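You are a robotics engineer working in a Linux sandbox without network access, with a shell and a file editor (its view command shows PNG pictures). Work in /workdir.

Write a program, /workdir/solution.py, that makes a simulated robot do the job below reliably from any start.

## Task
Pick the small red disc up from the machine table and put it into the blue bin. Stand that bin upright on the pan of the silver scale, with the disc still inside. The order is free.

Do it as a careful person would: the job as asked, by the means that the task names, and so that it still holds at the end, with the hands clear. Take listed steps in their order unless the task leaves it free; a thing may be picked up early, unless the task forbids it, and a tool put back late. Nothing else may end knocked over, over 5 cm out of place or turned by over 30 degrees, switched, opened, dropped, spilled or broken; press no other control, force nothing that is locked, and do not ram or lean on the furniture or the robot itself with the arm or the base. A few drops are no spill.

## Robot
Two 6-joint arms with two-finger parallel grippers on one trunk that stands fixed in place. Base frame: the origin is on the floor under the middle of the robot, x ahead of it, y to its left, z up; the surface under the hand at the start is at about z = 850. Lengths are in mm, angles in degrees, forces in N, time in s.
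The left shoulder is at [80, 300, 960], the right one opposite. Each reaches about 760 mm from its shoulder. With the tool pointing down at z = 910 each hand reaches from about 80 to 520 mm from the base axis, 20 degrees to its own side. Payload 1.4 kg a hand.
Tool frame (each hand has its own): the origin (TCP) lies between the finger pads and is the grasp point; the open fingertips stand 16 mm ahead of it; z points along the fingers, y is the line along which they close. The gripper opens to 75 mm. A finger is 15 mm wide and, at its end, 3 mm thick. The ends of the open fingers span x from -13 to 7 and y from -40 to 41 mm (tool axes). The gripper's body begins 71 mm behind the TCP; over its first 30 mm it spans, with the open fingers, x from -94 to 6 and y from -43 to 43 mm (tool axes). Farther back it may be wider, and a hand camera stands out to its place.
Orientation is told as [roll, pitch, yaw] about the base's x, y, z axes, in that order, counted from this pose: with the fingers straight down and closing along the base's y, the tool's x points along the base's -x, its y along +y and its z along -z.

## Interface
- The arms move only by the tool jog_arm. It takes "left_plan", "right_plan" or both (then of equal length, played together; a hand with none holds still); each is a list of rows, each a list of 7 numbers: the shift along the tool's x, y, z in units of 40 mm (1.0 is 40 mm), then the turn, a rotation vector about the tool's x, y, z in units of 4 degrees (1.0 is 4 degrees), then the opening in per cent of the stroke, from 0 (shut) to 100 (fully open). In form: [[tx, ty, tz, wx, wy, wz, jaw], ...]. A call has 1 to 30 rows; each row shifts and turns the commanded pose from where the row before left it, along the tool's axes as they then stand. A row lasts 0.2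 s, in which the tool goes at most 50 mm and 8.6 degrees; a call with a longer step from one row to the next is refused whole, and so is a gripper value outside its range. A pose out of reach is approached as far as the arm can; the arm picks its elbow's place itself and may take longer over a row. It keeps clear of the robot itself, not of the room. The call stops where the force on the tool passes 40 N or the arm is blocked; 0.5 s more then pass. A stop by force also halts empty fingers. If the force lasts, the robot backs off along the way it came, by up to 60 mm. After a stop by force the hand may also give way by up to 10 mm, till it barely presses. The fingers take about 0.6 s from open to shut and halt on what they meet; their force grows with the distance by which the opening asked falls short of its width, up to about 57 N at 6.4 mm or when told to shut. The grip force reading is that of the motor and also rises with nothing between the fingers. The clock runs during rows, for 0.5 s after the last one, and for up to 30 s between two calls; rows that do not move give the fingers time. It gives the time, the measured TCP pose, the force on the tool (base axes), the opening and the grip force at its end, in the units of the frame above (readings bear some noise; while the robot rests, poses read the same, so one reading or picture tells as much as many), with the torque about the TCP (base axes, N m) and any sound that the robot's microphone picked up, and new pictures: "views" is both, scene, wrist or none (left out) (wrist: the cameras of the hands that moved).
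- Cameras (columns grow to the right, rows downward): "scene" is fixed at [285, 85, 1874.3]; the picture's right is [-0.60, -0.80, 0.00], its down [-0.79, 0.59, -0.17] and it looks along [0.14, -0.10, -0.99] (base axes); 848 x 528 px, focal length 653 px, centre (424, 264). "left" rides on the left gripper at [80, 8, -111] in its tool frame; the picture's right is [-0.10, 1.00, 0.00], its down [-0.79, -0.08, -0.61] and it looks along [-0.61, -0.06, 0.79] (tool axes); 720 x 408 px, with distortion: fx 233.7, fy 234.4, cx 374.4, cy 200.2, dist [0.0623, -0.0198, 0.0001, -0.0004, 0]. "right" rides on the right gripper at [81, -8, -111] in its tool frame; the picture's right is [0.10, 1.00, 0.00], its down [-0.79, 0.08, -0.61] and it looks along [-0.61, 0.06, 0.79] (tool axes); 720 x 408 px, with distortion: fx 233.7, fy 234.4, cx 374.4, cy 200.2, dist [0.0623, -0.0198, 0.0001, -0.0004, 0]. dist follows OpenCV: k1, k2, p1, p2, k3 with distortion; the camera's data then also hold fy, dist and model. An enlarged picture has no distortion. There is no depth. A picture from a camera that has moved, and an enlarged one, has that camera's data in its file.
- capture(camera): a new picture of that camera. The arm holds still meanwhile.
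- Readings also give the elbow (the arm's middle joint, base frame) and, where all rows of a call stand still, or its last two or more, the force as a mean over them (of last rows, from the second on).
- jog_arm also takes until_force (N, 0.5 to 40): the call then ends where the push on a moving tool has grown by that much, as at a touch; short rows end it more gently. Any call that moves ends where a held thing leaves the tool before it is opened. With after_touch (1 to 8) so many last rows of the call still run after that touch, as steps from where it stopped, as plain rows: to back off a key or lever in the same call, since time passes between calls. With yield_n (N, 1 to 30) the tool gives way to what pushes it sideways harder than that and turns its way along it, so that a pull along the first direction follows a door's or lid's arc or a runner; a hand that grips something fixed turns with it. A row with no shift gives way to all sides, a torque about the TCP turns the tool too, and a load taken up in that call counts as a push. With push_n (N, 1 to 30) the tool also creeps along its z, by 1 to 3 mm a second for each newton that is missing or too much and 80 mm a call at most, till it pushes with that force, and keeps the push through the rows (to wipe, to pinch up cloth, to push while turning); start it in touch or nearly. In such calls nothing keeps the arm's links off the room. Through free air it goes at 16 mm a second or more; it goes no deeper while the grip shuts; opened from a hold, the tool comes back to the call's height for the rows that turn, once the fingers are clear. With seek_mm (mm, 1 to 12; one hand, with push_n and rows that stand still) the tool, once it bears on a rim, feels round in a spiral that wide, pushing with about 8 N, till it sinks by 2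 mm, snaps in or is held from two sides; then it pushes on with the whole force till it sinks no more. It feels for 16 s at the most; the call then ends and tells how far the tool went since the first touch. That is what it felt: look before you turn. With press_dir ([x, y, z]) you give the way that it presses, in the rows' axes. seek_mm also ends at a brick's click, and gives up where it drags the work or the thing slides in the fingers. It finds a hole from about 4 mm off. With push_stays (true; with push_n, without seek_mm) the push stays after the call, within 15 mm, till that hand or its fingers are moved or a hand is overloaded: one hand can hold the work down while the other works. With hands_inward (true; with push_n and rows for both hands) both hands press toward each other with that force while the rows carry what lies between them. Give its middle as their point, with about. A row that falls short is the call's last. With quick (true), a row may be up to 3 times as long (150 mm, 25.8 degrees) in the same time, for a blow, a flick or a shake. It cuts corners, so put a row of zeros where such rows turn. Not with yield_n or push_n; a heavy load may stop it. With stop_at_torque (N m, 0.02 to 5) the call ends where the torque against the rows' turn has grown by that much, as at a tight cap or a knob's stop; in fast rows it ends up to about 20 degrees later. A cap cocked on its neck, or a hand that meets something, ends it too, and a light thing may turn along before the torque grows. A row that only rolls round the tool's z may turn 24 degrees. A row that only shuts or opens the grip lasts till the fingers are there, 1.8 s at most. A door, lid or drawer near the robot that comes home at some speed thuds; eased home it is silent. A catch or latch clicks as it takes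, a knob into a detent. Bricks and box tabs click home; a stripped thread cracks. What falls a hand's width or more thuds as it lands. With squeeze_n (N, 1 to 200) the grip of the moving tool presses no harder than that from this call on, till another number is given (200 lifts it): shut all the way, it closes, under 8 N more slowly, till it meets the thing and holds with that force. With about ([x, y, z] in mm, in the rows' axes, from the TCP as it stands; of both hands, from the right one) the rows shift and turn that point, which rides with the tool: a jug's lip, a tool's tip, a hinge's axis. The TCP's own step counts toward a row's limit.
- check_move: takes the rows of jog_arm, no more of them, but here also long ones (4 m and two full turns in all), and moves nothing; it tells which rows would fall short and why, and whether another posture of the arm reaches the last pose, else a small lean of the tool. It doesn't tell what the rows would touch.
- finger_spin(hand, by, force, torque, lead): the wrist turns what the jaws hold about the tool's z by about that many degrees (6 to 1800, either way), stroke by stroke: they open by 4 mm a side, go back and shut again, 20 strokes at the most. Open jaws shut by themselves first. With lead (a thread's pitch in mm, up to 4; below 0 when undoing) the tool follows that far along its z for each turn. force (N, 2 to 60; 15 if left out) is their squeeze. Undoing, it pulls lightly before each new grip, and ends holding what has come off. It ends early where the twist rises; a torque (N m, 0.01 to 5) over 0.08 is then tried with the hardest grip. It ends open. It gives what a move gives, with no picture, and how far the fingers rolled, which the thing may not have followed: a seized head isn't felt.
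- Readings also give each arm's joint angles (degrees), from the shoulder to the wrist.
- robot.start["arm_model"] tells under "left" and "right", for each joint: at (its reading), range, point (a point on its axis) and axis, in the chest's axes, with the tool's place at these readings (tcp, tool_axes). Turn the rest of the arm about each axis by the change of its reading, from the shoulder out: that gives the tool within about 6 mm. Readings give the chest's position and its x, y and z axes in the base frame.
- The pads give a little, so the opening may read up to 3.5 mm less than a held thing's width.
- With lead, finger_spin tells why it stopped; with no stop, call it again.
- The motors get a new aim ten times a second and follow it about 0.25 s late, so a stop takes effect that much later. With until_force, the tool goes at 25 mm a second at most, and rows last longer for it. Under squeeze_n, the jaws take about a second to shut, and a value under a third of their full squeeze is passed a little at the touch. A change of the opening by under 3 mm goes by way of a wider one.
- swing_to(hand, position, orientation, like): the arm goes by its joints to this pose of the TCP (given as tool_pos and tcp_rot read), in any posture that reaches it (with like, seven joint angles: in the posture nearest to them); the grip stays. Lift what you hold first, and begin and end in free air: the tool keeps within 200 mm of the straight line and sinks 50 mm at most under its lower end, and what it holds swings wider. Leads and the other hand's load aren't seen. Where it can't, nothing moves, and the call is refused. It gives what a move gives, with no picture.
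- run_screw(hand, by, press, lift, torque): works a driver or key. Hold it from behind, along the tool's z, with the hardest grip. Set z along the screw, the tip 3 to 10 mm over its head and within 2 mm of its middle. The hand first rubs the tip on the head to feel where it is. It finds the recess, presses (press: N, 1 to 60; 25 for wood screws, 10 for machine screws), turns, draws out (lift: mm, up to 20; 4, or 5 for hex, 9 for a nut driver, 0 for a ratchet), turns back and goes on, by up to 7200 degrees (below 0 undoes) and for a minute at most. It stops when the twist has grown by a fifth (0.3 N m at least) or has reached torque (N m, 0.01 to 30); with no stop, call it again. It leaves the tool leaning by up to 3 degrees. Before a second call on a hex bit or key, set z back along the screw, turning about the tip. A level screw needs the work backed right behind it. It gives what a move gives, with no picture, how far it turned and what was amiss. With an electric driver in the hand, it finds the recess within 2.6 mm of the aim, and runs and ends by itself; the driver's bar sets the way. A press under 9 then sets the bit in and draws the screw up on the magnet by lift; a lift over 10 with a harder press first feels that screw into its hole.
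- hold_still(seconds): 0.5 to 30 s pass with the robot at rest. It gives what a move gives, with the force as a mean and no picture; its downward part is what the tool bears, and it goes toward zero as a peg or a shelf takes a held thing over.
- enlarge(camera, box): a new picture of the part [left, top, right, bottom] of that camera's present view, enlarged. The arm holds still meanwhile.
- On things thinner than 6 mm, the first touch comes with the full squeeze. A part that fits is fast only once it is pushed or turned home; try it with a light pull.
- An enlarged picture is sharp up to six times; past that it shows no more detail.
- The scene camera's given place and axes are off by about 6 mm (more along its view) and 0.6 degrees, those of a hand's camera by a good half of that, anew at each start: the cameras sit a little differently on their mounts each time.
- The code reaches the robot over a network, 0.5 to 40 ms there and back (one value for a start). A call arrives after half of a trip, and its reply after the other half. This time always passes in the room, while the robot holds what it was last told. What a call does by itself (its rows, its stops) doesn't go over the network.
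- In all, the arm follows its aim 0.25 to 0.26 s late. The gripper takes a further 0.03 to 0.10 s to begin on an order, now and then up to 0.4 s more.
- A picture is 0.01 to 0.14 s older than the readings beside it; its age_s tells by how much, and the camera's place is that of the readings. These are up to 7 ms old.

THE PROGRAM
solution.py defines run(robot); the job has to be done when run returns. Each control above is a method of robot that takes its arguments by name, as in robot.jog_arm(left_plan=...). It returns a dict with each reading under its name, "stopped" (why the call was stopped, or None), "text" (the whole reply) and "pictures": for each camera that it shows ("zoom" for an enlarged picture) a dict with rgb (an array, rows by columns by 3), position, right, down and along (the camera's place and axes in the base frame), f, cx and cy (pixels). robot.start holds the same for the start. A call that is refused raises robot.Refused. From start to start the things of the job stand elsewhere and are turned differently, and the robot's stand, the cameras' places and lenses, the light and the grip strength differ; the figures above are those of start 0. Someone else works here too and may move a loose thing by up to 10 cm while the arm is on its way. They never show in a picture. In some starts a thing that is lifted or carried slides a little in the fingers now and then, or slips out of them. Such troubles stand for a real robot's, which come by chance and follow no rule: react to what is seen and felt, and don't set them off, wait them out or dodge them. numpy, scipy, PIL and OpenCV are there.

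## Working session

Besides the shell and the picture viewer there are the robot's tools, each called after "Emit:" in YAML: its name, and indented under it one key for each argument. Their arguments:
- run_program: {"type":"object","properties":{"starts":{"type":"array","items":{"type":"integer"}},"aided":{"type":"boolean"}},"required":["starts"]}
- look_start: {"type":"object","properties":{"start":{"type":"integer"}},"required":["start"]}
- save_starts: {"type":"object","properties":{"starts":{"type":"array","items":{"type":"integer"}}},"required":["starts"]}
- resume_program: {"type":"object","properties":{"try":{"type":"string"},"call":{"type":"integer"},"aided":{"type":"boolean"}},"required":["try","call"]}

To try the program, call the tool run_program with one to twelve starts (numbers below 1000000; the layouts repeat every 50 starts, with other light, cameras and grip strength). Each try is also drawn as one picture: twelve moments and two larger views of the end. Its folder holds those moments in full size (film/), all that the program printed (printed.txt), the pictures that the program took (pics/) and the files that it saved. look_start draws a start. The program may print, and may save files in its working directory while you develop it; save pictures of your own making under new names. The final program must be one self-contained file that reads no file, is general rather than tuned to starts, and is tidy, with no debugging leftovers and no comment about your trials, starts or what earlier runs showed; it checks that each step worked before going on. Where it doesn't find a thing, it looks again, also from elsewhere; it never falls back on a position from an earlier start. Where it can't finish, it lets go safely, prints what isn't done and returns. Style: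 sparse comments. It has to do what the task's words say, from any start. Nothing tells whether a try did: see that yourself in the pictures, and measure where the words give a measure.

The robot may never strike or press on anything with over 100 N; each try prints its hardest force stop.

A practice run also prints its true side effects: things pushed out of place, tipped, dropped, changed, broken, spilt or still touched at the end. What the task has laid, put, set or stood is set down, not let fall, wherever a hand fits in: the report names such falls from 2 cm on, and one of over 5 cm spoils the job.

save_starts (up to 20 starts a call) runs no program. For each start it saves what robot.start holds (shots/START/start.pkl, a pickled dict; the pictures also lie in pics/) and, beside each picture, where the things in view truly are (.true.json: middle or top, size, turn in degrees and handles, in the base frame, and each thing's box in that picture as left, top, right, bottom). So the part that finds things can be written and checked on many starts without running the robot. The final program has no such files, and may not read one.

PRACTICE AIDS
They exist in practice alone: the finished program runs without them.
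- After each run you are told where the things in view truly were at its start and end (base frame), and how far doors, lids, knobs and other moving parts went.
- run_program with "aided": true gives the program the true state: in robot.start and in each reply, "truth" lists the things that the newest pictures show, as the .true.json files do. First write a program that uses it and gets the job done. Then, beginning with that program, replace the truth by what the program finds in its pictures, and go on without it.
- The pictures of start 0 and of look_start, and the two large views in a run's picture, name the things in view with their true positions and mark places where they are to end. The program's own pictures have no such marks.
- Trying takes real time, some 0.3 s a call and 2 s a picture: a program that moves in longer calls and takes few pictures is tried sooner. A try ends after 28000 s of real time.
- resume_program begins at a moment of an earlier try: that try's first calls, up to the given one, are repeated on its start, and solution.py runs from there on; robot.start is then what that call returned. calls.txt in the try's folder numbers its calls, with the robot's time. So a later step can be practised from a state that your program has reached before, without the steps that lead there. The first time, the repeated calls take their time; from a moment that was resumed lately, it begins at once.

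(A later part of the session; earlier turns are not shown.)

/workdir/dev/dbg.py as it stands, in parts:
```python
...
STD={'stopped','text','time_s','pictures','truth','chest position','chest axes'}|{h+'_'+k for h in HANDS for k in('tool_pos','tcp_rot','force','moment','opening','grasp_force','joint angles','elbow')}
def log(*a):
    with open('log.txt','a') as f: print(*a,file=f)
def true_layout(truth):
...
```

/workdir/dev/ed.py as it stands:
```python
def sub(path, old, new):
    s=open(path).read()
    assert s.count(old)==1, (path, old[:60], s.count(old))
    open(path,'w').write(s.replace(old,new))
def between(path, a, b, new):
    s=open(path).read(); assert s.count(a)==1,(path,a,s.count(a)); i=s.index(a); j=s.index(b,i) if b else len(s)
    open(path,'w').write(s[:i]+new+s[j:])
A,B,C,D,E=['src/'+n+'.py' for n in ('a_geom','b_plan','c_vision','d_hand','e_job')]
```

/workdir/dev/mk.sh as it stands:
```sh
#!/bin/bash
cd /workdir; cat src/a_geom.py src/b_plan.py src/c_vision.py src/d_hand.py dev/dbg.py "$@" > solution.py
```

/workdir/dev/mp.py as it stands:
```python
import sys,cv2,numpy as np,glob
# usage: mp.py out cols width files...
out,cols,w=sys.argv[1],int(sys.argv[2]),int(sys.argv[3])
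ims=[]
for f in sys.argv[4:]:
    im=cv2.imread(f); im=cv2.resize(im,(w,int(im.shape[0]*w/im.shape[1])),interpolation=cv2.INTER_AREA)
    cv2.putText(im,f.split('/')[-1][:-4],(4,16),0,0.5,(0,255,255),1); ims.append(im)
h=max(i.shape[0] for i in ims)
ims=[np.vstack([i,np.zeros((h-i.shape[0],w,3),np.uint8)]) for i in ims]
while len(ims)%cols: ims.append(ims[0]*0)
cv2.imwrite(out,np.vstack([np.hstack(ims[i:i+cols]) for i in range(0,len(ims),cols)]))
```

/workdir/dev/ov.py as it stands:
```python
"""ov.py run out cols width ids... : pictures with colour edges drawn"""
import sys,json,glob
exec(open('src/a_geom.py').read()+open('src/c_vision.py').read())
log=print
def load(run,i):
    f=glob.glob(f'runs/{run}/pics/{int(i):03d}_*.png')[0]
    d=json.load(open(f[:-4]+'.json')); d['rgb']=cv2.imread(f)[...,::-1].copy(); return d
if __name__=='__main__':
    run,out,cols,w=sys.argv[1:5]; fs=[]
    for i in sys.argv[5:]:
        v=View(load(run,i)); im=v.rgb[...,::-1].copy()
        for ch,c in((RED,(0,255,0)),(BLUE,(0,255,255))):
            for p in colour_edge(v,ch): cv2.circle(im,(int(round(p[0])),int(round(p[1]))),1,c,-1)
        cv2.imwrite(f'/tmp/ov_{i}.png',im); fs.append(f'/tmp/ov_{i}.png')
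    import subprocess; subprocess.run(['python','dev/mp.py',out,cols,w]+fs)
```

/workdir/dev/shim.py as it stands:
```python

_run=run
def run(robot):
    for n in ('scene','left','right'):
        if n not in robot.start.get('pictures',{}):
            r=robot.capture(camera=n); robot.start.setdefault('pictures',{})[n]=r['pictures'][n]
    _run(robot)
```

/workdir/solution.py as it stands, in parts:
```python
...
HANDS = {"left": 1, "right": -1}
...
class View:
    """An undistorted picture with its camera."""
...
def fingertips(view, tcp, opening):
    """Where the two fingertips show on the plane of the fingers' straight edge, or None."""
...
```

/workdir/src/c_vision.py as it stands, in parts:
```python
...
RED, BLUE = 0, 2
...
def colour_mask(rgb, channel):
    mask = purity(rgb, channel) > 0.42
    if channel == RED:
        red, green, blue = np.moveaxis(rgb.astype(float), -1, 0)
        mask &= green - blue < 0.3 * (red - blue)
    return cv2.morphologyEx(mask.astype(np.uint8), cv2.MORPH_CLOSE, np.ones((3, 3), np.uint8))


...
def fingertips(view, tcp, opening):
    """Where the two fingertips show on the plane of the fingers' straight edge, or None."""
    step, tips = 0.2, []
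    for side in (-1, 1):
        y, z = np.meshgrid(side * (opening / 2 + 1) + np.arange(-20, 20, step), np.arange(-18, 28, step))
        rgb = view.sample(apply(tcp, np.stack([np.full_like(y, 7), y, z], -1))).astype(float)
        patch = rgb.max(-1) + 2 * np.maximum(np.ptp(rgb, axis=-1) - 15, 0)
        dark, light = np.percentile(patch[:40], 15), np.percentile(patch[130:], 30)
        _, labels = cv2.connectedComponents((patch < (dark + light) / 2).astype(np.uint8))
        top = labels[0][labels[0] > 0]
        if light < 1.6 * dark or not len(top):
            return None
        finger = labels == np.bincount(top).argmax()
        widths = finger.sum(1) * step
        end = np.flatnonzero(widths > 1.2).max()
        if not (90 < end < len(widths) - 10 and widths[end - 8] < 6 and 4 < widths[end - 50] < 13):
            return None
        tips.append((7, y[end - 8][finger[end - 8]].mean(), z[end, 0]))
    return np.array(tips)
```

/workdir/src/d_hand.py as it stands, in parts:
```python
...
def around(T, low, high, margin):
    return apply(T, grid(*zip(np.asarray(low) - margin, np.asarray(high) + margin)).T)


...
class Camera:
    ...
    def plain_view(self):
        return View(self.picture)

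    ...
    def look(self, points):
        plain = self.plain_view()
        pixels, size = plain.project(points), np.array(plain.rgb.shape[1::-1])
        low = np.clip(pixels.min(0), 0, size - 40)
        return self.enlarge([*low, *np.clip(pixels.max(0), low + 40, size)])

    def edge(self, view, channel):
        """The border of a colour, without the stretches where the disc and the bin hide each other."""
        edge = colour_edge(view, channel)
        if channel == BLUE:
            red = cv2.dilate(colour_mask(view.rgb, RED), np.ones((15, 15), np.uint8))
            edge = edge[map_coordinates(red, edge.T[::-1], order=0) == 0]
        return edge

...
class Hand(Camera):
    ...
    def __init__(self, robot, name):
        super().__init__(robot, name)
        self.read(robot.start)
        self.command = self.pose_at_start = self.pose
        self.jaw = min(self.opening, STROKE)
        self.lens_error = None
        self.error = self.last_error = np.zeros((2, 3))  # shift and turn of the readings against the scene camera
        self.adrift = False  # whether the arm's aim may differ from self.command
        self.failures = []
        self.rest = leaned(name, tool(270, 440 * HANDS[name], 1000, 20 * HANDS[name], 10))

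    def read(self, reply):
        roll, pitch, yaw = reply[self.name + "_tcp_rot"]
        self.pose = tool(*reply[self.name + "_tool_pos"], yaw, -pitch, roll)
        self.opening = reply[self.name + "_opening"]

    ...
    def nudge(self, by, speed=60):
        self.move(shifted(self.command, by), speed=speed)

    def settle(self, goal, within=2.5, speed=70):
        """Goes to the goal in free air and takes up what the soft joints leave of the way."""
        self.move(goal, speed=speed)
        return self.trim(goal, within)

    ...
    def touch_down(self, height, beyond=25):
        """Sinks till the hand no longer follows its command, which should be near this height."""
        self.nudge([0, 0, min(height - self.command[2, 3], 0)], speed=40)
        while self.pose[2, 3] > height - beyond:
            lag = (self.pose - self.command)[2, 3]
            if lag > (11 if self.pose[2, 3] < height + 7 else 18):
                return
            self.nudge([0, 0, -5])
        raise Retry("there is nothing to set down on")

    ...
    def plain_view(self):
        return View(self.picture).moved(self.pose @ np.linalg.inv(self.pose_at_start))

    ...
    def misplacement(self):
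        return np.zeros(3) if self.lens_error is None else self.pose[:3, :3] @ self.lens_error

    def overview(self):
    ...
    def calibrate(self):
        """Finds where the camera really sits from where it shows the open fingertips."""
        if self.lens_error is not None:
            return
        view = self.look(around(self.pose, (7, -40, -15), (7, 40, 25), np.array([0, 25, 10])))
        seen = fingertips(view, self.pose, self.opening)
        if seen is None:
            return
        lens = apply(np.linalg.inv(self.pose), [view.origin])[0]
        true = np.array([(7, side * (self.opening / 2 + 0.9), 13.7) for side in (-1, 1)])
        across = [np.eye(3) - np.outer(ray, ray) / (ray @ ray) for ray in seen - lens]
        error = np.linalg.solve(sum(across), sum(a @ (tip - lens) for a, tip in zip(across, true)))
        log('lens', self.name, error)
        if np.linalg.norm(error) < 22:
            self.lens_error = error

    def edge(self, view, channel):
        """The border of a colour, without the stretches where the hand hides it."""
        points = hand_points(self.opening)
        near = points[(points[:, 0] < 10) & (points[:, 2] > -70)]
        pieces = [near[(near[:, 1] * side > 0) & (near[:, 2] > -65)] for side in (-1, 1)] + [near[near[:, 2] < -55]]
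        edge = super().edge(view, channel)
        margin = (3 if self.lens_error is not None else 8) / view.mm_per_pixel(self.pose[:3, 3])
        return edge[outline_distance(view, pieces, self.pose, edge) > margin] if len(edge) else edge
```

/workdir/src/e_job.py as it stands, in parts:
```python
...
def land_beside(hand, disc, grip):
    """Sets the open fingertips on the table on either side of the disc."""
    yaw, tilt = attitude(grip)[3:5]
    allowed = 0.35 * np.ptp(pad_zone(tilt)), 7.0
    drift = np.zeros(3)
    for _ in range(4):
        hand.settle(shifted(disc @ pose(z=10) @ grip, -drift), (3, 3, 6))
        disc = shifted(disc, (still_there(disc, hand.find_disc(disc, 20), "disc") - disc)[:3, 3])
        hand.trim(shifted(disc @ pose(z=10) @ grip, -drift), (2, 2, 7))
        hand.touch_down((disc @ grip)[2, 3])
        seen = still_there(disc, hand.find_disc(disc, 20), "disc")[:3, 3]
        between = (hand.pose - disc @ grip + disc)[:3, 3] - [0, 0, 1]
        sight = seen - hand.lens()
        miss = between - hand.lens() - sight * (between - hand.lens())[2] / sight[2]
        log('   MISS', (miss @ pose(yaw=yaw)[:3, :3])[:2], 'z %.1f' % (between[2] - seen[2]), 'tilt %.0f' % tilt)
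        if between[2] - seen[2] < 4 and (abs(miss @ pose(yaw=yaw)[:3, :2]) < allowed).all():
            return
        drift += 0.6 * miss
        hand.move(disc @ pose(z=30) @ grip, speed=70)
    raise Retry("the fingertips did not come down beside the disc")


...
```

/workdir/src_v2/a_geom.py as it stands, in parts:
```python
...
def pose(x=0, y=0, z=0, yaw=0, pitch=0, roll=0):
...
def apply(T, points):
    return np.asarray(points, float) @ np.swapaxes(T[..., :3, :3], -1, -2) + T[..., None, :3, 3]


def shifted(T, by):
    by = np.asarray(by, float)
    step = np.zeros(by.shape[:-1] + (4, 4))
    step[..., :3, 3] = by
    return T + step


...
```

```bash
cd /workdir; python dev/brief.py 022; for r in runs/022*; do echo -n "${r:9}: "; grep -h STRAY $r/log.txt | tr -d '\n' | sed -e 's/STRAY//g' -e 's/  */ /g'; echo; done; python dev/bad.py /tmp/a.png 0.0 runs/022* 2>/dev/null | head -1
```

```text
022_start13 | bin left 9.1 o13/2 disc left 4.4 o16/2 m(2 2 z0) o12/1 bin right 0.8 o12/3 | off 6 bin>=0.25 disc>=0.95 search>=0.90 F15 lens2
022_start14 | disc left 0.4 o18/5 m(0 -0 z-1) o26/6 bin right 0.3 o4/4 | off 6 bin>=0.47 disc>=0.99 search>=0.96 F12 lens2
022_start15 | disc left 1.2 o15/3 m(4 2 z-1) m(-2 -2 z-0) o20/4 bin right 0.1 o12/3 | off 3 bin>=0.63 disc>=0.99 search>=0.96 F12 lens2
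022_start23 | disc left 0.4 o21/1 m(4 -1 z4) m(4 -0 z4) m(-0 -0 z5) m(2 -0 z4) o19/3 bin right 1.1 o20/3 | off 11 bin>=0.20 disc>=0.96 search>=0.90 F13 lens2
022_start50 | bin left 0.8 o29/5 disc left 1.3 o25/5 R:the disc moved(bin 0 disc 67) disc left 1.3 o25/2 m(5 -0 z1) m(-1 0 z1) o24/5 bin right 0.0 o27/4 | off 6 bin>=0.37 disc>=0.90 search>=0.82 F13 lens2
022_start51 | bin left 1.6 o14/2 disc left 0.6 o7/3 m(-0 -0 z-0) o9/2 bin right 0.3 o5/3 | off 2 bin>=0.32 disc>=0.99 search>=0.89 F13 lens1
022_start52 | disc left 1.9 o8/2 m(1 1 z0) o10/3 bin right 0.7 o4/2 | off 4 bin>=0.64 disc>=0.97 search>=0.93 F14 lens2
022_start53 | disc left 3.0 o5/1 m(0 1 z-0) o9/1 bin right 1.1 o9/3 | off 5 bin>=0.59 disc>=0.99 search>=0.96 F15 lens2
022_start54 | disc right 0.8 o4/0 R:the disc moved(bin 0 disc 80) disc left 2.0 o3/5 m(5 3 z0) m(-2 -2 z0) o9/2 bin right 0.1 o6/2 | off 2 bin>=0.57 disc>=0.96 search>=0.94 F14 lens2
022_start55 | bin left 11.7 R:the bin moved(bin 67 disc 0) bin left 12.9 o12/2 disc left 0.9 o10/2 m(1 -0 z0) o12/3 bin right 10.4 o8/2 | off 8 bin>=0.25 disc>=0.98 search>=0.94 F14 lens3
022_start56 | disc right 1.7 o9/2 m(4 1 z1) o5/1 bin right 0.3 o2/1 | off 4 bin>=0.63 disc>=0.95 search>=0.97 F14 lens1
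022_start57 | disc left 0.5 o12/2 m(-2 1 z-0) o11/3 bin right 0.7 o16/4 | off 4 bin>=0.65 disc>=0.98 search>=0.92 F14 lens2
start13:  [0.0 0.0] gap 50 [0.0 0.0] gap 50
start14:  [0.0 0.0] gap 94 [0.0 0.0] gap 94
start15:  [0.0 0.0] gap 62 [0.0 0.0] gap 62
start23:  [0.0 0.0] gap 95 [0.0 0.0] gap 95
start50:  [0.0 0.0] gap 193 [0.0 0.0] gap 193 [0.0 0.0] gap 256 [0.0 0.0] gap 256
start51:  [0.0 0.0] gap 86 [0.0 0.0] gap 86
start52:  [0.0 0.0] gap 64 [0.0 0.0] gap 64
start53:  [0.0 0.0] gap 91 [0.0 0.0] gap 91
start54:  [0.0 0.0] gap 113 [0.0 0.0] gap 113 [0.0 0.0] gap 35 [0.0 0.0] gap 35
start55:  [0.0 0.0] gap 85 [0.0 0.0] gap 85
start56:  [0.0 0.0] gap 74 [0.0 0.0] gap 74
start57:  [0.0 0.0] gap 125 [0.0 0.0] gap 125
0 of 343 [0.67579467 0.84331847 0.90477046 0.98598282]
```

```bash
cd /workdir; sed -n '8,62p' runs/022_start23/log.txt | sed -e 's/ op .*//' | cut -c1-150; grep -hE "^bin (left|right)" runs/022*/log.txt | awk '{print $(NF-2)}' | sort -n | head -8 | tr '\n' ' '; grep -h "^lens" runs/02[02]*/log.txt | tr '\n' ' '
```

```text
STEP disc left 0.4 [501.7 223.7 867.3 -10.0  15.0   0.0]
   left t 16.8 10 cmd [481.3 227.3 973.3 -10.0  15.0   0.0] err [-1.2  1.9  1.9  0.5  0.5 -0.2] m39 F [-6.4, 1.3, -3.3]
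lens left [-7.6  5.5  4.8]
disc left [503.2 243.2 843.6] [0.7 0.7 0.0] 0.96 105
   offset [-2.8 20.2 -6.4] [0.7 0.7 0.0]
   STRAY [0.0 0.0] gap 95
   left t 18.9 6 cmd [490.4 244.9 895.8 -10.2  14.2   0.6] err [ 1.3 -1.6  7.1  0.1  0.7 -0.2] m70 F [-1.6, -0.6, 1.7]
   STRAY [0.0 0.0] gap 95
disc left [502.7 243.4 844.3] [1.1 0.0 0.0] 0.99 96
   left t 20.4 3 cmd [498.4 243.6 871.6 -10.3  14.8   1.1] err [ 0.8 -0.9  7.0  0.1  0.7 -0.4] m79 F [0.2, 0.6, 0.4]
   left t 21.3 2 cmd [497.7 244.4 865.2 -10.3  14.8   1.1] err [ 1.9 -1.9  7.1  0.1  0.6 -0.4] m82 F [0.5, 0.3, 1.6]
disc left [503.3 242.6 844.4] [1.4 0.0 0.0] 0.99 93
   left t 22.4 2 cmd [497.7 244.4 861.7 -10.3  14.8   1.1] err [ 1.2 -1.5  5.5  0.1  0.6 -0.4] m83 F [-0.5, -1.3, 1.9]
   left t 23.3 2 cmd [497.7 244.4 856.7 -10.3  14.8   1.1] err [ 1.3 -1.6 10.1  0.1  0.6 -0.4] m85 F [1.0, -0.4, 3.3]
   left t 24.2 2 cmd [497.7 244.4 851.7 -10.3  14.8   1.1] err [ 1.4 -1.7 14.8  0.1  0.6 -0.4] m87 F [3.8, -1.0, 7.5]
disc left [503.2 242.5 843.9] [1.4 0.1 0.0] 0.99 92
   MISS [ 4.3 -0.6] z 4.3 tilt 15
   left t 25.7 4 cmd [499.0 242.4 891.7 -10.3  14.8   1.1] err [-1.4  0.3 -5.3  0.1 -0.6 -0.4] m71 F [-4.8, 0.7, -2.4]
   left t 26.8 3 cmd [496.5 243.6 871.7 -10.3  14.8   1.1] err [ 0.8 -0.7  1.2  0.1 -0.0 -0.4] m80 F [3.6, -0.8, 1.1]
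disc left [503.3 242.2 844.7] [ 1.3 -0.0  0.0] 0.99 92
   left t 28.1 3 cmd [496.5 243.6 862.0 -10.3  14.8   1.1] err [ 1.6 -1.1  5.6  0.1  0.4 -0.4] m84 F [0.2, 0.1, 2.3]
   left t 29.1 2 cmd [496.5 243.6 857.0 -10.3  14.8   1.1] err [ 1.9 -0.8  9.7  0.1  0.5 -0.4] m86 F [3.5, 0.0, 6.8]
   left t 30.0 2 cmd [496.5 243.6 852.0 -10.3  14.8   1.1] err [ 2.0 -0.6 14.6  0.1  0.5 -0.3] m87 F [4.6, -0.9, 7.2]
disc left [503.3 242.6 844.0] [1.4 0.1 0.0] 0.99 91
   MISS [ 3.6 -0.5] z 4.3 tilt 15
   left t 31.5 4 cmd [499.0 242.1 892.0 -10.3  14.8   1.1] err [-1.2  0.5 -5.3 -0.0 -0.6 -0.4] m71 F [-0.9, -0.3, -0.8]
   left t 32.6 3 cmd [494.4 244.0 872.0 -10.3  14.8   1.1] err [-0.8 -0.5 -3.1  0.1 -0.7 -0.4] m80 F [6.0, -1.0, 0.7]
disc left [503.3 242.1 844.5] [ 1.3 -0.2  0.0] 0.99 91
   left t 33.9 3 cmd [494.4 244.0 861.7 -10.3  14.8   1.1] err [-0.0 -0.4  5.3  0.1 -0.1 -0.3] m84 F [3.7, -0.7, 3.6]
   left t 34.8 2 cmd [494.4 244.0 856.7 -10.3  14.8   1.1] err [-0.0 -0.4 10.0  0.1 -0.1 -0.3] m86 F [5.6, -1.7, 6.1]
   left t 35.7 2 cmd [494.4 244.0 851.7 -10.3  14.8   1.1] err [-0.0 -0.2 14.9  0.1  0.1 -0.3] m88 F [4.5, -1.6, 7.8]
disc left [503.3 242.4 843.8] [1.3 0.1 0.0] 0.99 91
   MISS [-0.2 -0.3] z 4.6 tilt 15
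   left t 37.2 4 cmd [499.0 241.9 891.7 -10.3  14.8   1.1] err [-0.2  0.6 -0.6 -0.0 -0.0 -0.3] m71 F [-3.6, 0.2, -2.5]
   left t 38.3 3 cmd [494.6 244.0 871.7 -10.3  14.8   1.1] err [ 1.4 -0.4  3.0  0.1  0.1 -0.3] m80 F [3.3, -1.7, 1.6]
disc left [503.3 242.7 844.5] [ 1.3 -0.0  0.0] 0.99 92
   left t 39.6 3 cmd [494.6 244.0 861.8 -10.3  14.8   1.1] err [ 2.0 -0.3  6.3  0.1  0.6 -0.3] m84 F [1.3, -0.3, 1.7]
   left t 40.5 2 cmd [494.6 244.0 856.8 -10.3  14.8   1.1] err [ 2.8 -0.5 10.1  0.1  0.7 -0.3] m86 F [2.0, -0.8, 3.6]
   left t 41.4 2 cmd [494.6 244.0 851.8 -10.3  14.8   1.1] err [ 2.8 -0.5 14.8  0.1  0.7 -0.2] m88 F [3.9, -0.3, 7.1]
disc left [503.3 242.5 844.4] [1.5 0.2 0.0] 0.99 93
   MISS [ 2.2 -0.1] z 4.0 tilt 15
   left t 43.0 4 cmd [494.6 244.0 851.8 -10.3  14.8   1.1] err [ 4.1  1.6 14.4 -0.0  1.1  0.7] m88 F [2.4, 0.1, 5.4]
   left t 44.4 4 cmd [494.6 244.0 881.8 -10.3  14.8   1.1] err [-0.7  3.1 -4.5  0.1 -0.7  0.5] m76 F [0.1, 0.0, -2.1]
   left t 46.8 9 cmd [536.9  80.3 973.8 -11.5  29.2   0.6] err [-1.5  3.4  3.6 -0.2 -0.3 -0.0] m22 F [-8.0, 5.1, -3.7]
bin left [529.0  72.3 850.3] [1.6 0.6] 166.4 0.85 293 2
   offset [-2.0 18.9  0.3] [ 1.5  0.6 -2.4]
   left t 48.7 3 cmd [538.6  76.2 951.7 -14.4  29.1   1.6] err [ 1.4  2.2  4.9  0.6  0.3 -0.2] m29 F [1.4, -1.1, 0.5]
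   left t 49.6 2 cmd [537.3  74.2 947.2 -14.4  29.1   1.6] err [ 1.1  2.9  1.6  0.4 -0.1 -0.2] m31 F [-2.5, 1.3, -0.3]
bin left [528.7  70.5 850.8] [1.2 0.4] 166.5 0.82 256 2
   left t 51.7 4 cmd [537.7  75.8 916.2 -14.1  29.3   1.3] err [ 1.3  2.6 -1.5  0.3 -0.5  0.1] m46 F [9.3, -4.8, 2.0]
   left t 52.6 2 cmd [536.6  73.4 917.6 -14.1  29.3   1.3] err [ 1.3  3.5 -3.5  0.1 -0.6  0.2] m45 F [3.9, -1.8, 1.1]
bin left [528.8  69.0 850.8] [1.0 0.3] 166.3 0.83 479 2
   left t 54.3 3 cmd [537.6  74.9 894.2 -14.2  29.5   1.1] err [ 1.3  2.4  1.8  0.1 -0.4  0.2] m55 F [2.8, -1.6, 1.9]
   left t 55.2 2 cmd [536.3  72.8 892.6 -14.2  29.5   1.1] err [ 0.8  3.5 -1.2  0.1 -0.5  0.2] m56 F [2.2, -1.8, 0.4]
bin left [529.1  68.1 849.9] [1.0 0.4] 166.1 0.87 463 2
0.63 0.63 0.64 0.65 0.65 0.67 0.68 0.68 lens left [-0.5 -2.5 -1.5] lens right [-2.3 -0.4  0.6] lens left [-3.7 -2.2  2.5] lens right [-1.5 -0.3  4.4] lens left [ 8.0  2.9 -5.2] lens right [ 1.2 -1.4  2.2] lens left [ 3.0 -0.7 -0.8] lens right [-1.9  3.4 -5.3] lens left [ 2.7 -0.2  1.0] lens right [-0.6 -0.7 -1.5] lens left [-1.1 -0.8 -1.0] lens right [-0.9  1.4  1.5] lens left [ 1.5 -0.5 -2.3] lens right [-1.9  3.1  1.8] lens right [-1.0 -0.5  1.6] lens left [ 5.2  4.0 -3.9] lens right [-0.6 -3.1 -1.3] lens left [-2.7  1.3  5.1] lens right [-0.4 -0.5 -0.3] lens left [-0.3 -1.4  2.9] lens right [-0.7  1.1 -1.5] lens left [-1.3  0.7  2.0] lens right [-1.7  3.4  4.4] lens left [-2.5 -1.6  6.4] lens right [-2.9  0.3  1.4] lens left [-3.7 -1.0 -0.8] lens right [-2.1 -1.7  3.4] lens left [-3.6 -0.1  0.4] lens right [-4.1 -2.8  3.7] lens left [-7.6  5.5  4.8] lens right [ 5.9 -1.1 -5.4] lens left [-3.4  0.7 -0.9] lens right [-2.6  5.1  0.7] lens left [-3.5  2.5  6.7] lens left [-1.7  1.9  1.9] lens right [ 5.2 -0.1 -8.5] lens left [-1.3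 -0.0  5.3] lens right [-2.4 -0.4  5.1] lens right [0.6 0.3 5.9] lens left [-3.0 -0.1 -5.9] lens left [ 0.5 -0.9 -0.8] lens right [-14.0   5.4  24.0] lens right [ 1.7 -1.8  1.9] lens right [0.1 1.8 2.9] lens left [0.6 2.1 5.5] lens right [-4.8 -1.3  3.9] 
```

```bash
cd /workdir; grep -l "lens right \[-14.0" runs/022*/log.txt; ls runs/022_start23/pics/*zoom.png | head -8 | tr '\n' ' '; P=runs/022_start23/pics; python dev/mp.py /tmp/a.png 2 720 $(ls $P/*zoom.png | sed -n '3,4p;8,9p'); grep -o "op [0-9.]* [0-9.]*" runs/022_start23/log.txt | sed -n '3,5p;20,30p' | tr '\n' ' '
```

```text
runs/022_start55/log.txt
runs/022_start23/pics/005_zoom.png runs/022_start23/pics/006_zoom.png runs/022_start23/pics/009_zoom.png runs/022_start23/pics/010_zoom.png runs/022_start23/pics/012_zoom.png runs/022_start23/pics/015_zoom.png runs/022_start23/pics/016_zoom.png runs/022_start23/pics/019_zoom.png op 67.8 0.0 op 67.8 0.1 op 67.8 0.0 op 67.8 0.0 op 67.8 0.2 op 67.8 0.1 op 67.8 0.1 op 67.7 0.0 op 38.6 55.8 op 38.6 55.5 op 38.6 56.0 op 38.6 56.2 op 38.6 56.3 op 38.6 56.1 
```

View /tmp/a.png

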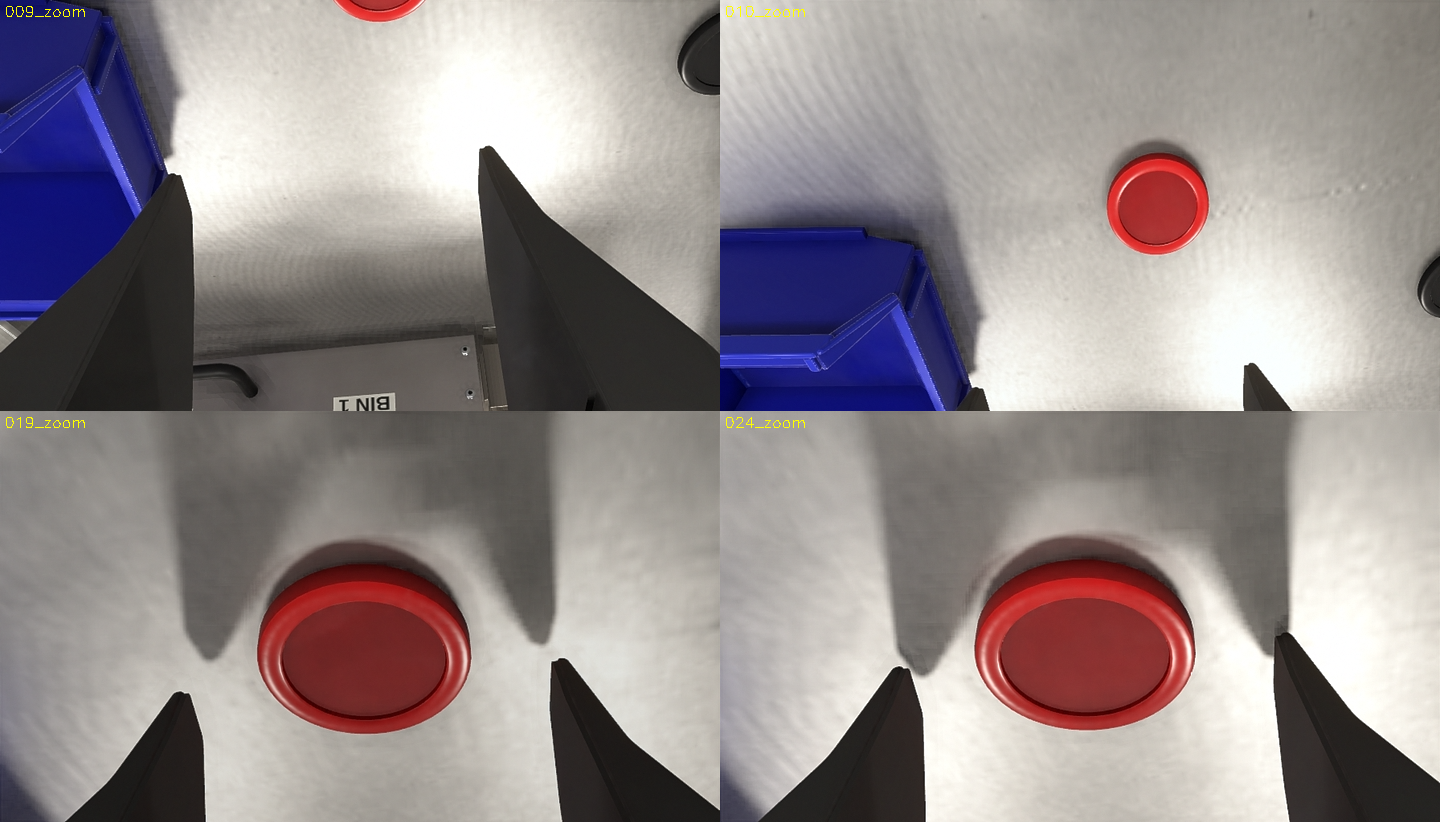

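```bash
cd /workdir; cat > dev/t_tips.py <<'EOF'
import sys,json,glob,re,numpy as np,cv2
sys.path.insert(0,'/workdir')
from solution import *
def load(p):
    d=json.load(open(p)); d['rgb']=cv2.imread(p[:-5]+'.png')[...,::-1].copy(); return d
def tcp_of(d,hand):
    s=HANDS[hand]
    cam=np.eye(4); cam[:3,:3]=np.array([d['right'],d['down'],d['along']]).T; cam[:3,3]=d['position']
    return cam
def run_one(r,hand,nums,opening):
    import pickle
    d0=load(f'{r}/pics/000_{hand}.json'); C0=tcp_of(d0,hand)
    # start pose from the camera's nominal mount
    s=HANDS[hand]
    M=np.eye(4); M[:3,3]=(80,8,-111) if s==1 else (81,-8,-111)
    R=np.array([[-0.10*s,1,0],[-0.79,-0.08*s,-0.61],[-0.61,-0.06*s,0.79]]).T
    u,_,vt=np.linalg.svd(R); M[:3,:3]=u@vt
    for n in nums:
        d=load(f'{r}/pics/{n:03d}_zoom.json'); T=tcp_of(d,hand)@np.linalg.inv(M)
        v=View(d); seen=fingertips(v,T,opening)
        if seen is None: print(n,None); continue
        lens=M[:3,3]
        true=np.array([(7,side*(opening/2+0.9),13.7) for side in (-1,1)])
        across=[np.eye(3)-np.outer(ray,ray)/(ray@ray) for ray in seen-lens]
        print(n,seen[:,1:].ravel(),np.linalg.solve(sum(across),sum(a@(tip-lens) for a,tip in zip(across,true))))
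if __name__=='__main__':
    run_one(sys.argv[1],sys.argv[2],[int(x) for x in sys.argv[4:]],float(sys.argv[3]))
EOF
python dev/t_tips.py runs/022_start23 left 67.8 9 12 15 19 24; grep -n -B3 -A3 "lens right" runs/022_start55/log.txt | cut -c1-120; ls runs/022_start55/pics/*zoom.png | wc -l
```

```text
9 None
12 None
15 [-40.7  20.6  32.9  20.6] [-4.0  3.3  0.3]
19 [-40.9  21.2  32.9  21.0] [-4.1  3.3  0.1]
24 None
107-   offset [4.6 3.6 4.9] [1.5 0.0 0.0]
108-   right t 162.7 6 cmd [412.0 130.8 943.1  -3.4  64.9   3.5] err [-0.9  0.0  7.9 -1.3  0.8  1.4] m53 F [-2.9, -5.4, 
109-   right t 163.6 2 cmd [412.8 130.7 936.0  -3.4  64.9   3.5] err [-0.6  1.0  9.3 -1.4  0.8  1.5] m53 F [-0.4, -1.0, 
110:lens right [-14.0   5.4  24.0]
111-bin right [498.6  81.6 854.8] [1.8 0.0] -90.7 0.90 403 2
112-   right t 165.9 5 cmd [455.2 127.4 924.3  -4.6  64.9   4.3] err [-2.3 -2.2  3.2  0.3  0.2 -0.2] m59 F [-3.3, -5.4, 
113:lens right [ 1.7 -1.8  1.9]
114-bin right [500.3  79.3 853.0] [1.8 0.0] -90.6 0.83 408 2
115-   right t 167.6 2 cmd [458.8 127.3 919.8  -4.6  64.9   4.3] err [-2.9 -1.6  4.0 -0.1  0.3  0.2] m60 F [-2.6, -3.9, 
116-   TAKE miss 1.7 [-0.6 -1.0  1.3]
43
```

```bash
cd /workdir; for r in 018_start36 021_start6; do grep -m1 -B8 -A7 "MISS" runs/$r/log.txt | sed -e 's/ op .*//' | cut -c1-150; echo; done; grep -h MISS runs/01[7-9]*/log.txt runs/02*/log.txt | sed -e 's/.* z //' -e 's/ tilt.*//' | sort -n | tr '\n' ' '
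```

```text
lens left [ 3.4 -0.5 -1.0]
disc left [632.1 133.5 839.0] [ 0.0  3.7 -0.0] 0.99 94
   left t 21.7 4 cmd [628.8 136.4 866.4 -28.8  31.7  -2.1] err [0.2 3.8 8.0 0.0 0.5 0.4] m11 F [-2.2, 1.6, 0.9]
   left t 22.7 2 cmd [628.6 133.0 859.2 -28.8  31.7  -2.1] err [ 1.5  3.0  9.5 -0.2  0.8  0.4] m12 F [4.8, -0.4, 2.4]
disc left [635.1 132.9 841.2] [ 0.2  4.0 -0.0] 0.99 87
   left t 23.9 2 cmd [628.6 133.0 858.6 -28.8  31.7  -2.1] err [ 1.4  3.1  9.8 -0.2  0.8  0.4] m12 F [-0.3, 1.1, 2.1]
   left t 24.8 2 cmd [628.6 133.0 853.6 -28.8  31.7  -2.1] err [ 2.4  2.0 11.3 -0.2  1.0  0.4] m13 F [0.0, 0.6, 1.8]
disc left [635.1 133.0 841.1] [ 0.3  4.0 -0.0] 0.99 82
   MISS [10.3 -1.4] z 5.4 tilt 35
   left t 26.4 4 cmd [633.1 135.8 888.6 -28.8  31.7  -2.1] err [-3.3  0.8 -2.4  0.2 -0.8 -0.1] m0 F [1.7, -0.3, 1.7]
   left t 27.6 3 cmd [626.8 139.6 868.6 -28.8  31.7  -2.1] err [ 1.6 -1.2  5.3  0.0  1.3  0.5] m13 F [-6.7, 1.1, -2.1]
   left t 28.6 2 cmd [625.4 140.7 863.8 -28.8  31.7  -2.1] err [ 0.3 -1.3  7.8  0.0  1.1  0.5] m15 F [-16.3, 3.4, -3.1]
disc left [636.0 136.1 838.6] [ 0.3  4.2 -0.0] 0.99 83
   left t 29.7 2 cmd [627.3 143.8 858.8 -28.8  31.7  -2.1] err [-0.3 -1.3  5.7  0.2  0.6  0.3] m16 F [-7.7, 1.0, -0.4]
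   left t 30.7 2 cmd [627.3 143.8 856.0 -28.8  31.7  -2.1] err [-0.3 -1.0  7.5  0.3  0.5  0.3] m16 F [-2.3, 0.1, 0.6]
   left t 31.6 2 cmd [627.3 143.8 851.0 -28.8  31.7  -2.1] err [ 1.5 -1.3 12.2  0.2  1.0  0.5] m18 F [2.6, -0.8, 2.6]

   right t 98.8 2 cmd [502.4 -38.8 870.2  31.5  20.5  -0.9] err [ 4.9  0.2 13.0  0.1  1.6 -0.3] m41 F [-0.5, 0.4, 1.7]
   right t 99.7 2 cmd [498.5 -40.3 865.7  31.5  20.5  -0.9] err [ 3.6 -1.3  4.8  0.1  0.4 -0.5] m46 F [1.5, -0.1, 1.4]
   right t 100.7 2 cmd [499.2 -39.0 872.5  31.5  20.5  -0.9] err [ 2.7 -2.6  1.4  0.2  0.3 -0.5] m43 F [-2.9, -2.3, -1.4]
disc right [505.6 -34.9 851.2] [-0.6 -1.2  1.2] 0.99 94
   right t 101.8 2 cmd [498.6 -34.9 876.8  31.5  20.5  -0.9] err [ 3.4 -1.0  4.7  0.5  0.8 -0.5] m40 F [-3.6, -2.8, -1.9]
   right t 103.0 3 cmd [498.6 -34.9 868.6  31.5  20.5  -0.9] err [ 3.9 -0.3 10.1  0.5  1.1 -0.5] m43 F [2.1, 1.4, 1.4]
   right t 103.9 2 cmd [498.6 -34.9 863.6  31.5  20.5  -0.9] err [ 4.4  0.3 11.3  0.5  1.3 -0.5] m44 F [-2.7, -1.7, 1.3]
disc right [505.3 -35.2 851.2] [-0.7 -1.1  1.2] 0.99 94
   MISS [9.5 2.0] z 5.3 tilt 20
   right t 105.4 4 cmd [500.9 -36.9 898.6  31.5  20.5  -0.9] err [ 1.7  0.2  3.3  0.4  0.5 -0.5] m32 F [-10.4, -5.3, -2.3]
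   right t 106.6 3 cmd [496.9 -41.0 878.6  31.5  20.5  -0.9] err [ 0.9  0.4 -2.2  0.3 -0.5 -0.5] m44 F [5.6, 4.2, -0.2]
disc right [507.0 -37.1 851.7] [-0.6 -1.3  1.2] 0.99 94
   right t 107.7 2 cmd [497.3 -43.4 881.0  31.5  20.5  -0.9] err [ 0.6  1.9 -1.4  0.2 -0.2 -0.5] m44 F [5.3, 3.7, -0.4]
   right t 108.9 3 cmd [497.3 -43.4 869.1  31.5  20.5  -0.9] err [ 2.2  1.6  2.6  0.1  0.2 -0.5] m48 F [4.2, 4.1, 0.9]
   right t 109.8 2 cmd [497.3 -43.4 864.1  31.5  20.5  -0.9] err [ 1.8  0.8  5.2  0.1  0.1 -0.5] m49 F [2.2, 2.5, 0.5]
   right t 110.8 2 cmd [497.3 -43.4 859.1  31.5  20.5  -0.9] err [ 1.8  0.6  9.8  0.2  0.4 -0.4] m51 F [2.1, 1.5, 3.3]

-0.9 -0.8 -0.8 -0.7 -0.7 -0.7 -0.7 -0.7 -0.7 -0.7 -0.7 -0.6 -0.6 -0.6 -0.5 -0.5 -0.5 -0.5 -0.5 -0.5 -0.4 -0.4 -0.4 -0.4 -0.4 -0.4 -0.4 -0.4 -0.3 -0.3 -0.3 -0.2 -0.2 -0.2 -0.2 -0.1 -0.1 -0.1 -0.1 -0.0 -0.0 0.0 0.1 0.1 0.1 0.1 0.2 0.2 0.2 0.3 0.3 0.3 0.3 0.4 0.4 0.4 0.4 0.5 0.5 0.5 0.5 0.6 0.6 0.8 0.8 0.9 0.9 1.0 1.1 4.0 4.3 4.3 4.6 5.3 5.4 
```

```bash
cd /workdir; python - <<'EOF'
exec(open('/workdir/dev/ed.py').read())
sub(D,'''            lag = (self.pose - self.command)[2, 3]
            if lag > (11 if self.pose[2, 3] < height + 7 else 18):
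                return
            self.nudge([0, 0, -5])
''','''            before = self.pose[2, 3]
            self.nudge([0, 0, -5])
            now = self.pose[2, 3]
            if before - now < 2 and now - self.command[2, 3] > (11 if now < height + 7 else 18):
                return
''')
sub(D,'''        self.lens_error = None
''','''        self.lens_errors = []
''')
sub(D,'''        return np.zeros(3) if self.lens_error is None else self.pose[:3, :3] @ self.lens_error
''','''        return self.pose[:3, :3] @ np.median(self.lens_errors or [np.zeros(3)], 0)
''')
between(D,'''        if self.lens_error is not None:
            return
''','''    def edge(self, view, channel):
        """The border of a colour, without the stretches where the hand''','''        if len(self.lens_errors) == 3:
            return
        view = self.look(around(self.pose, (7, -40, -15), (7, 40, 25), np.array([0, 25, 10])))
        seen = fingertips(view, self.pose, self.opening)
        if seen is None:
            log('nolens', self.name)
            return
        lens, nominal = apply(np.linalg.inv(self.pose), [view.origin, self.plain_view().origin])
        true = np.array([(7, side * (self.opening / 2 + 0.9), 13.7) for side in (-1, 1)])
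        across = [np.eye(3) - np.outer(ray, ray) / (ray @ ray) for ray in seen - lens]
        error = np.linalg.solve(sum(across), sum(a @ (tip - nominal) for a, tip in zip(across, true)))
        log('lens', self.name, error, 'op', self.opening, 'blue', BLUENESS[-2:])
        if np.linalg.norm(error) < 18:
            self.lens_errors.append(error)

''')
sub(D,"(3 if self.lens_error is not None else 8)","(3 if self.lens_errors else 8)")
sub(C,'''        _, labels = cv2.connectedComponents((patch''','''        log(BLUENESS.append(round(float(colour_mask(rgb, BLUE)[60:].mean()), 2)))
        _, labels = cv2.connectedComponents((patch''')
sub(E,'''    for _ in range(4):
        hand.settle(shifted(disc @ pose(z=10) @ grip, -drift), (3, 3, 6))
''','''    for highest in (3.5, 4.5, 6, 8):
        hand.settle(shifted(disc @ pose(z=10) @ grip, -drift), (3, 3, 6))
        hand.calibrate()
''')
sub(E,"if between[2] - seen[2] < 4 and","if between[2] - seen[2] < highest and")
sub('dev/dbg.py',"def log(*a):\n","BLUENESS=[]\ndef log(*a):\n    if a==(None,): return\n")
EOF
sed -i 's/if len(self.lens_errors) == 3:/if len(self.lens_errors) == 30:/' src/d_hand.py
dev/mk.sh src/e_job.py dev/shim.py; python -c "import solution"
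```

```text
(no output)
```

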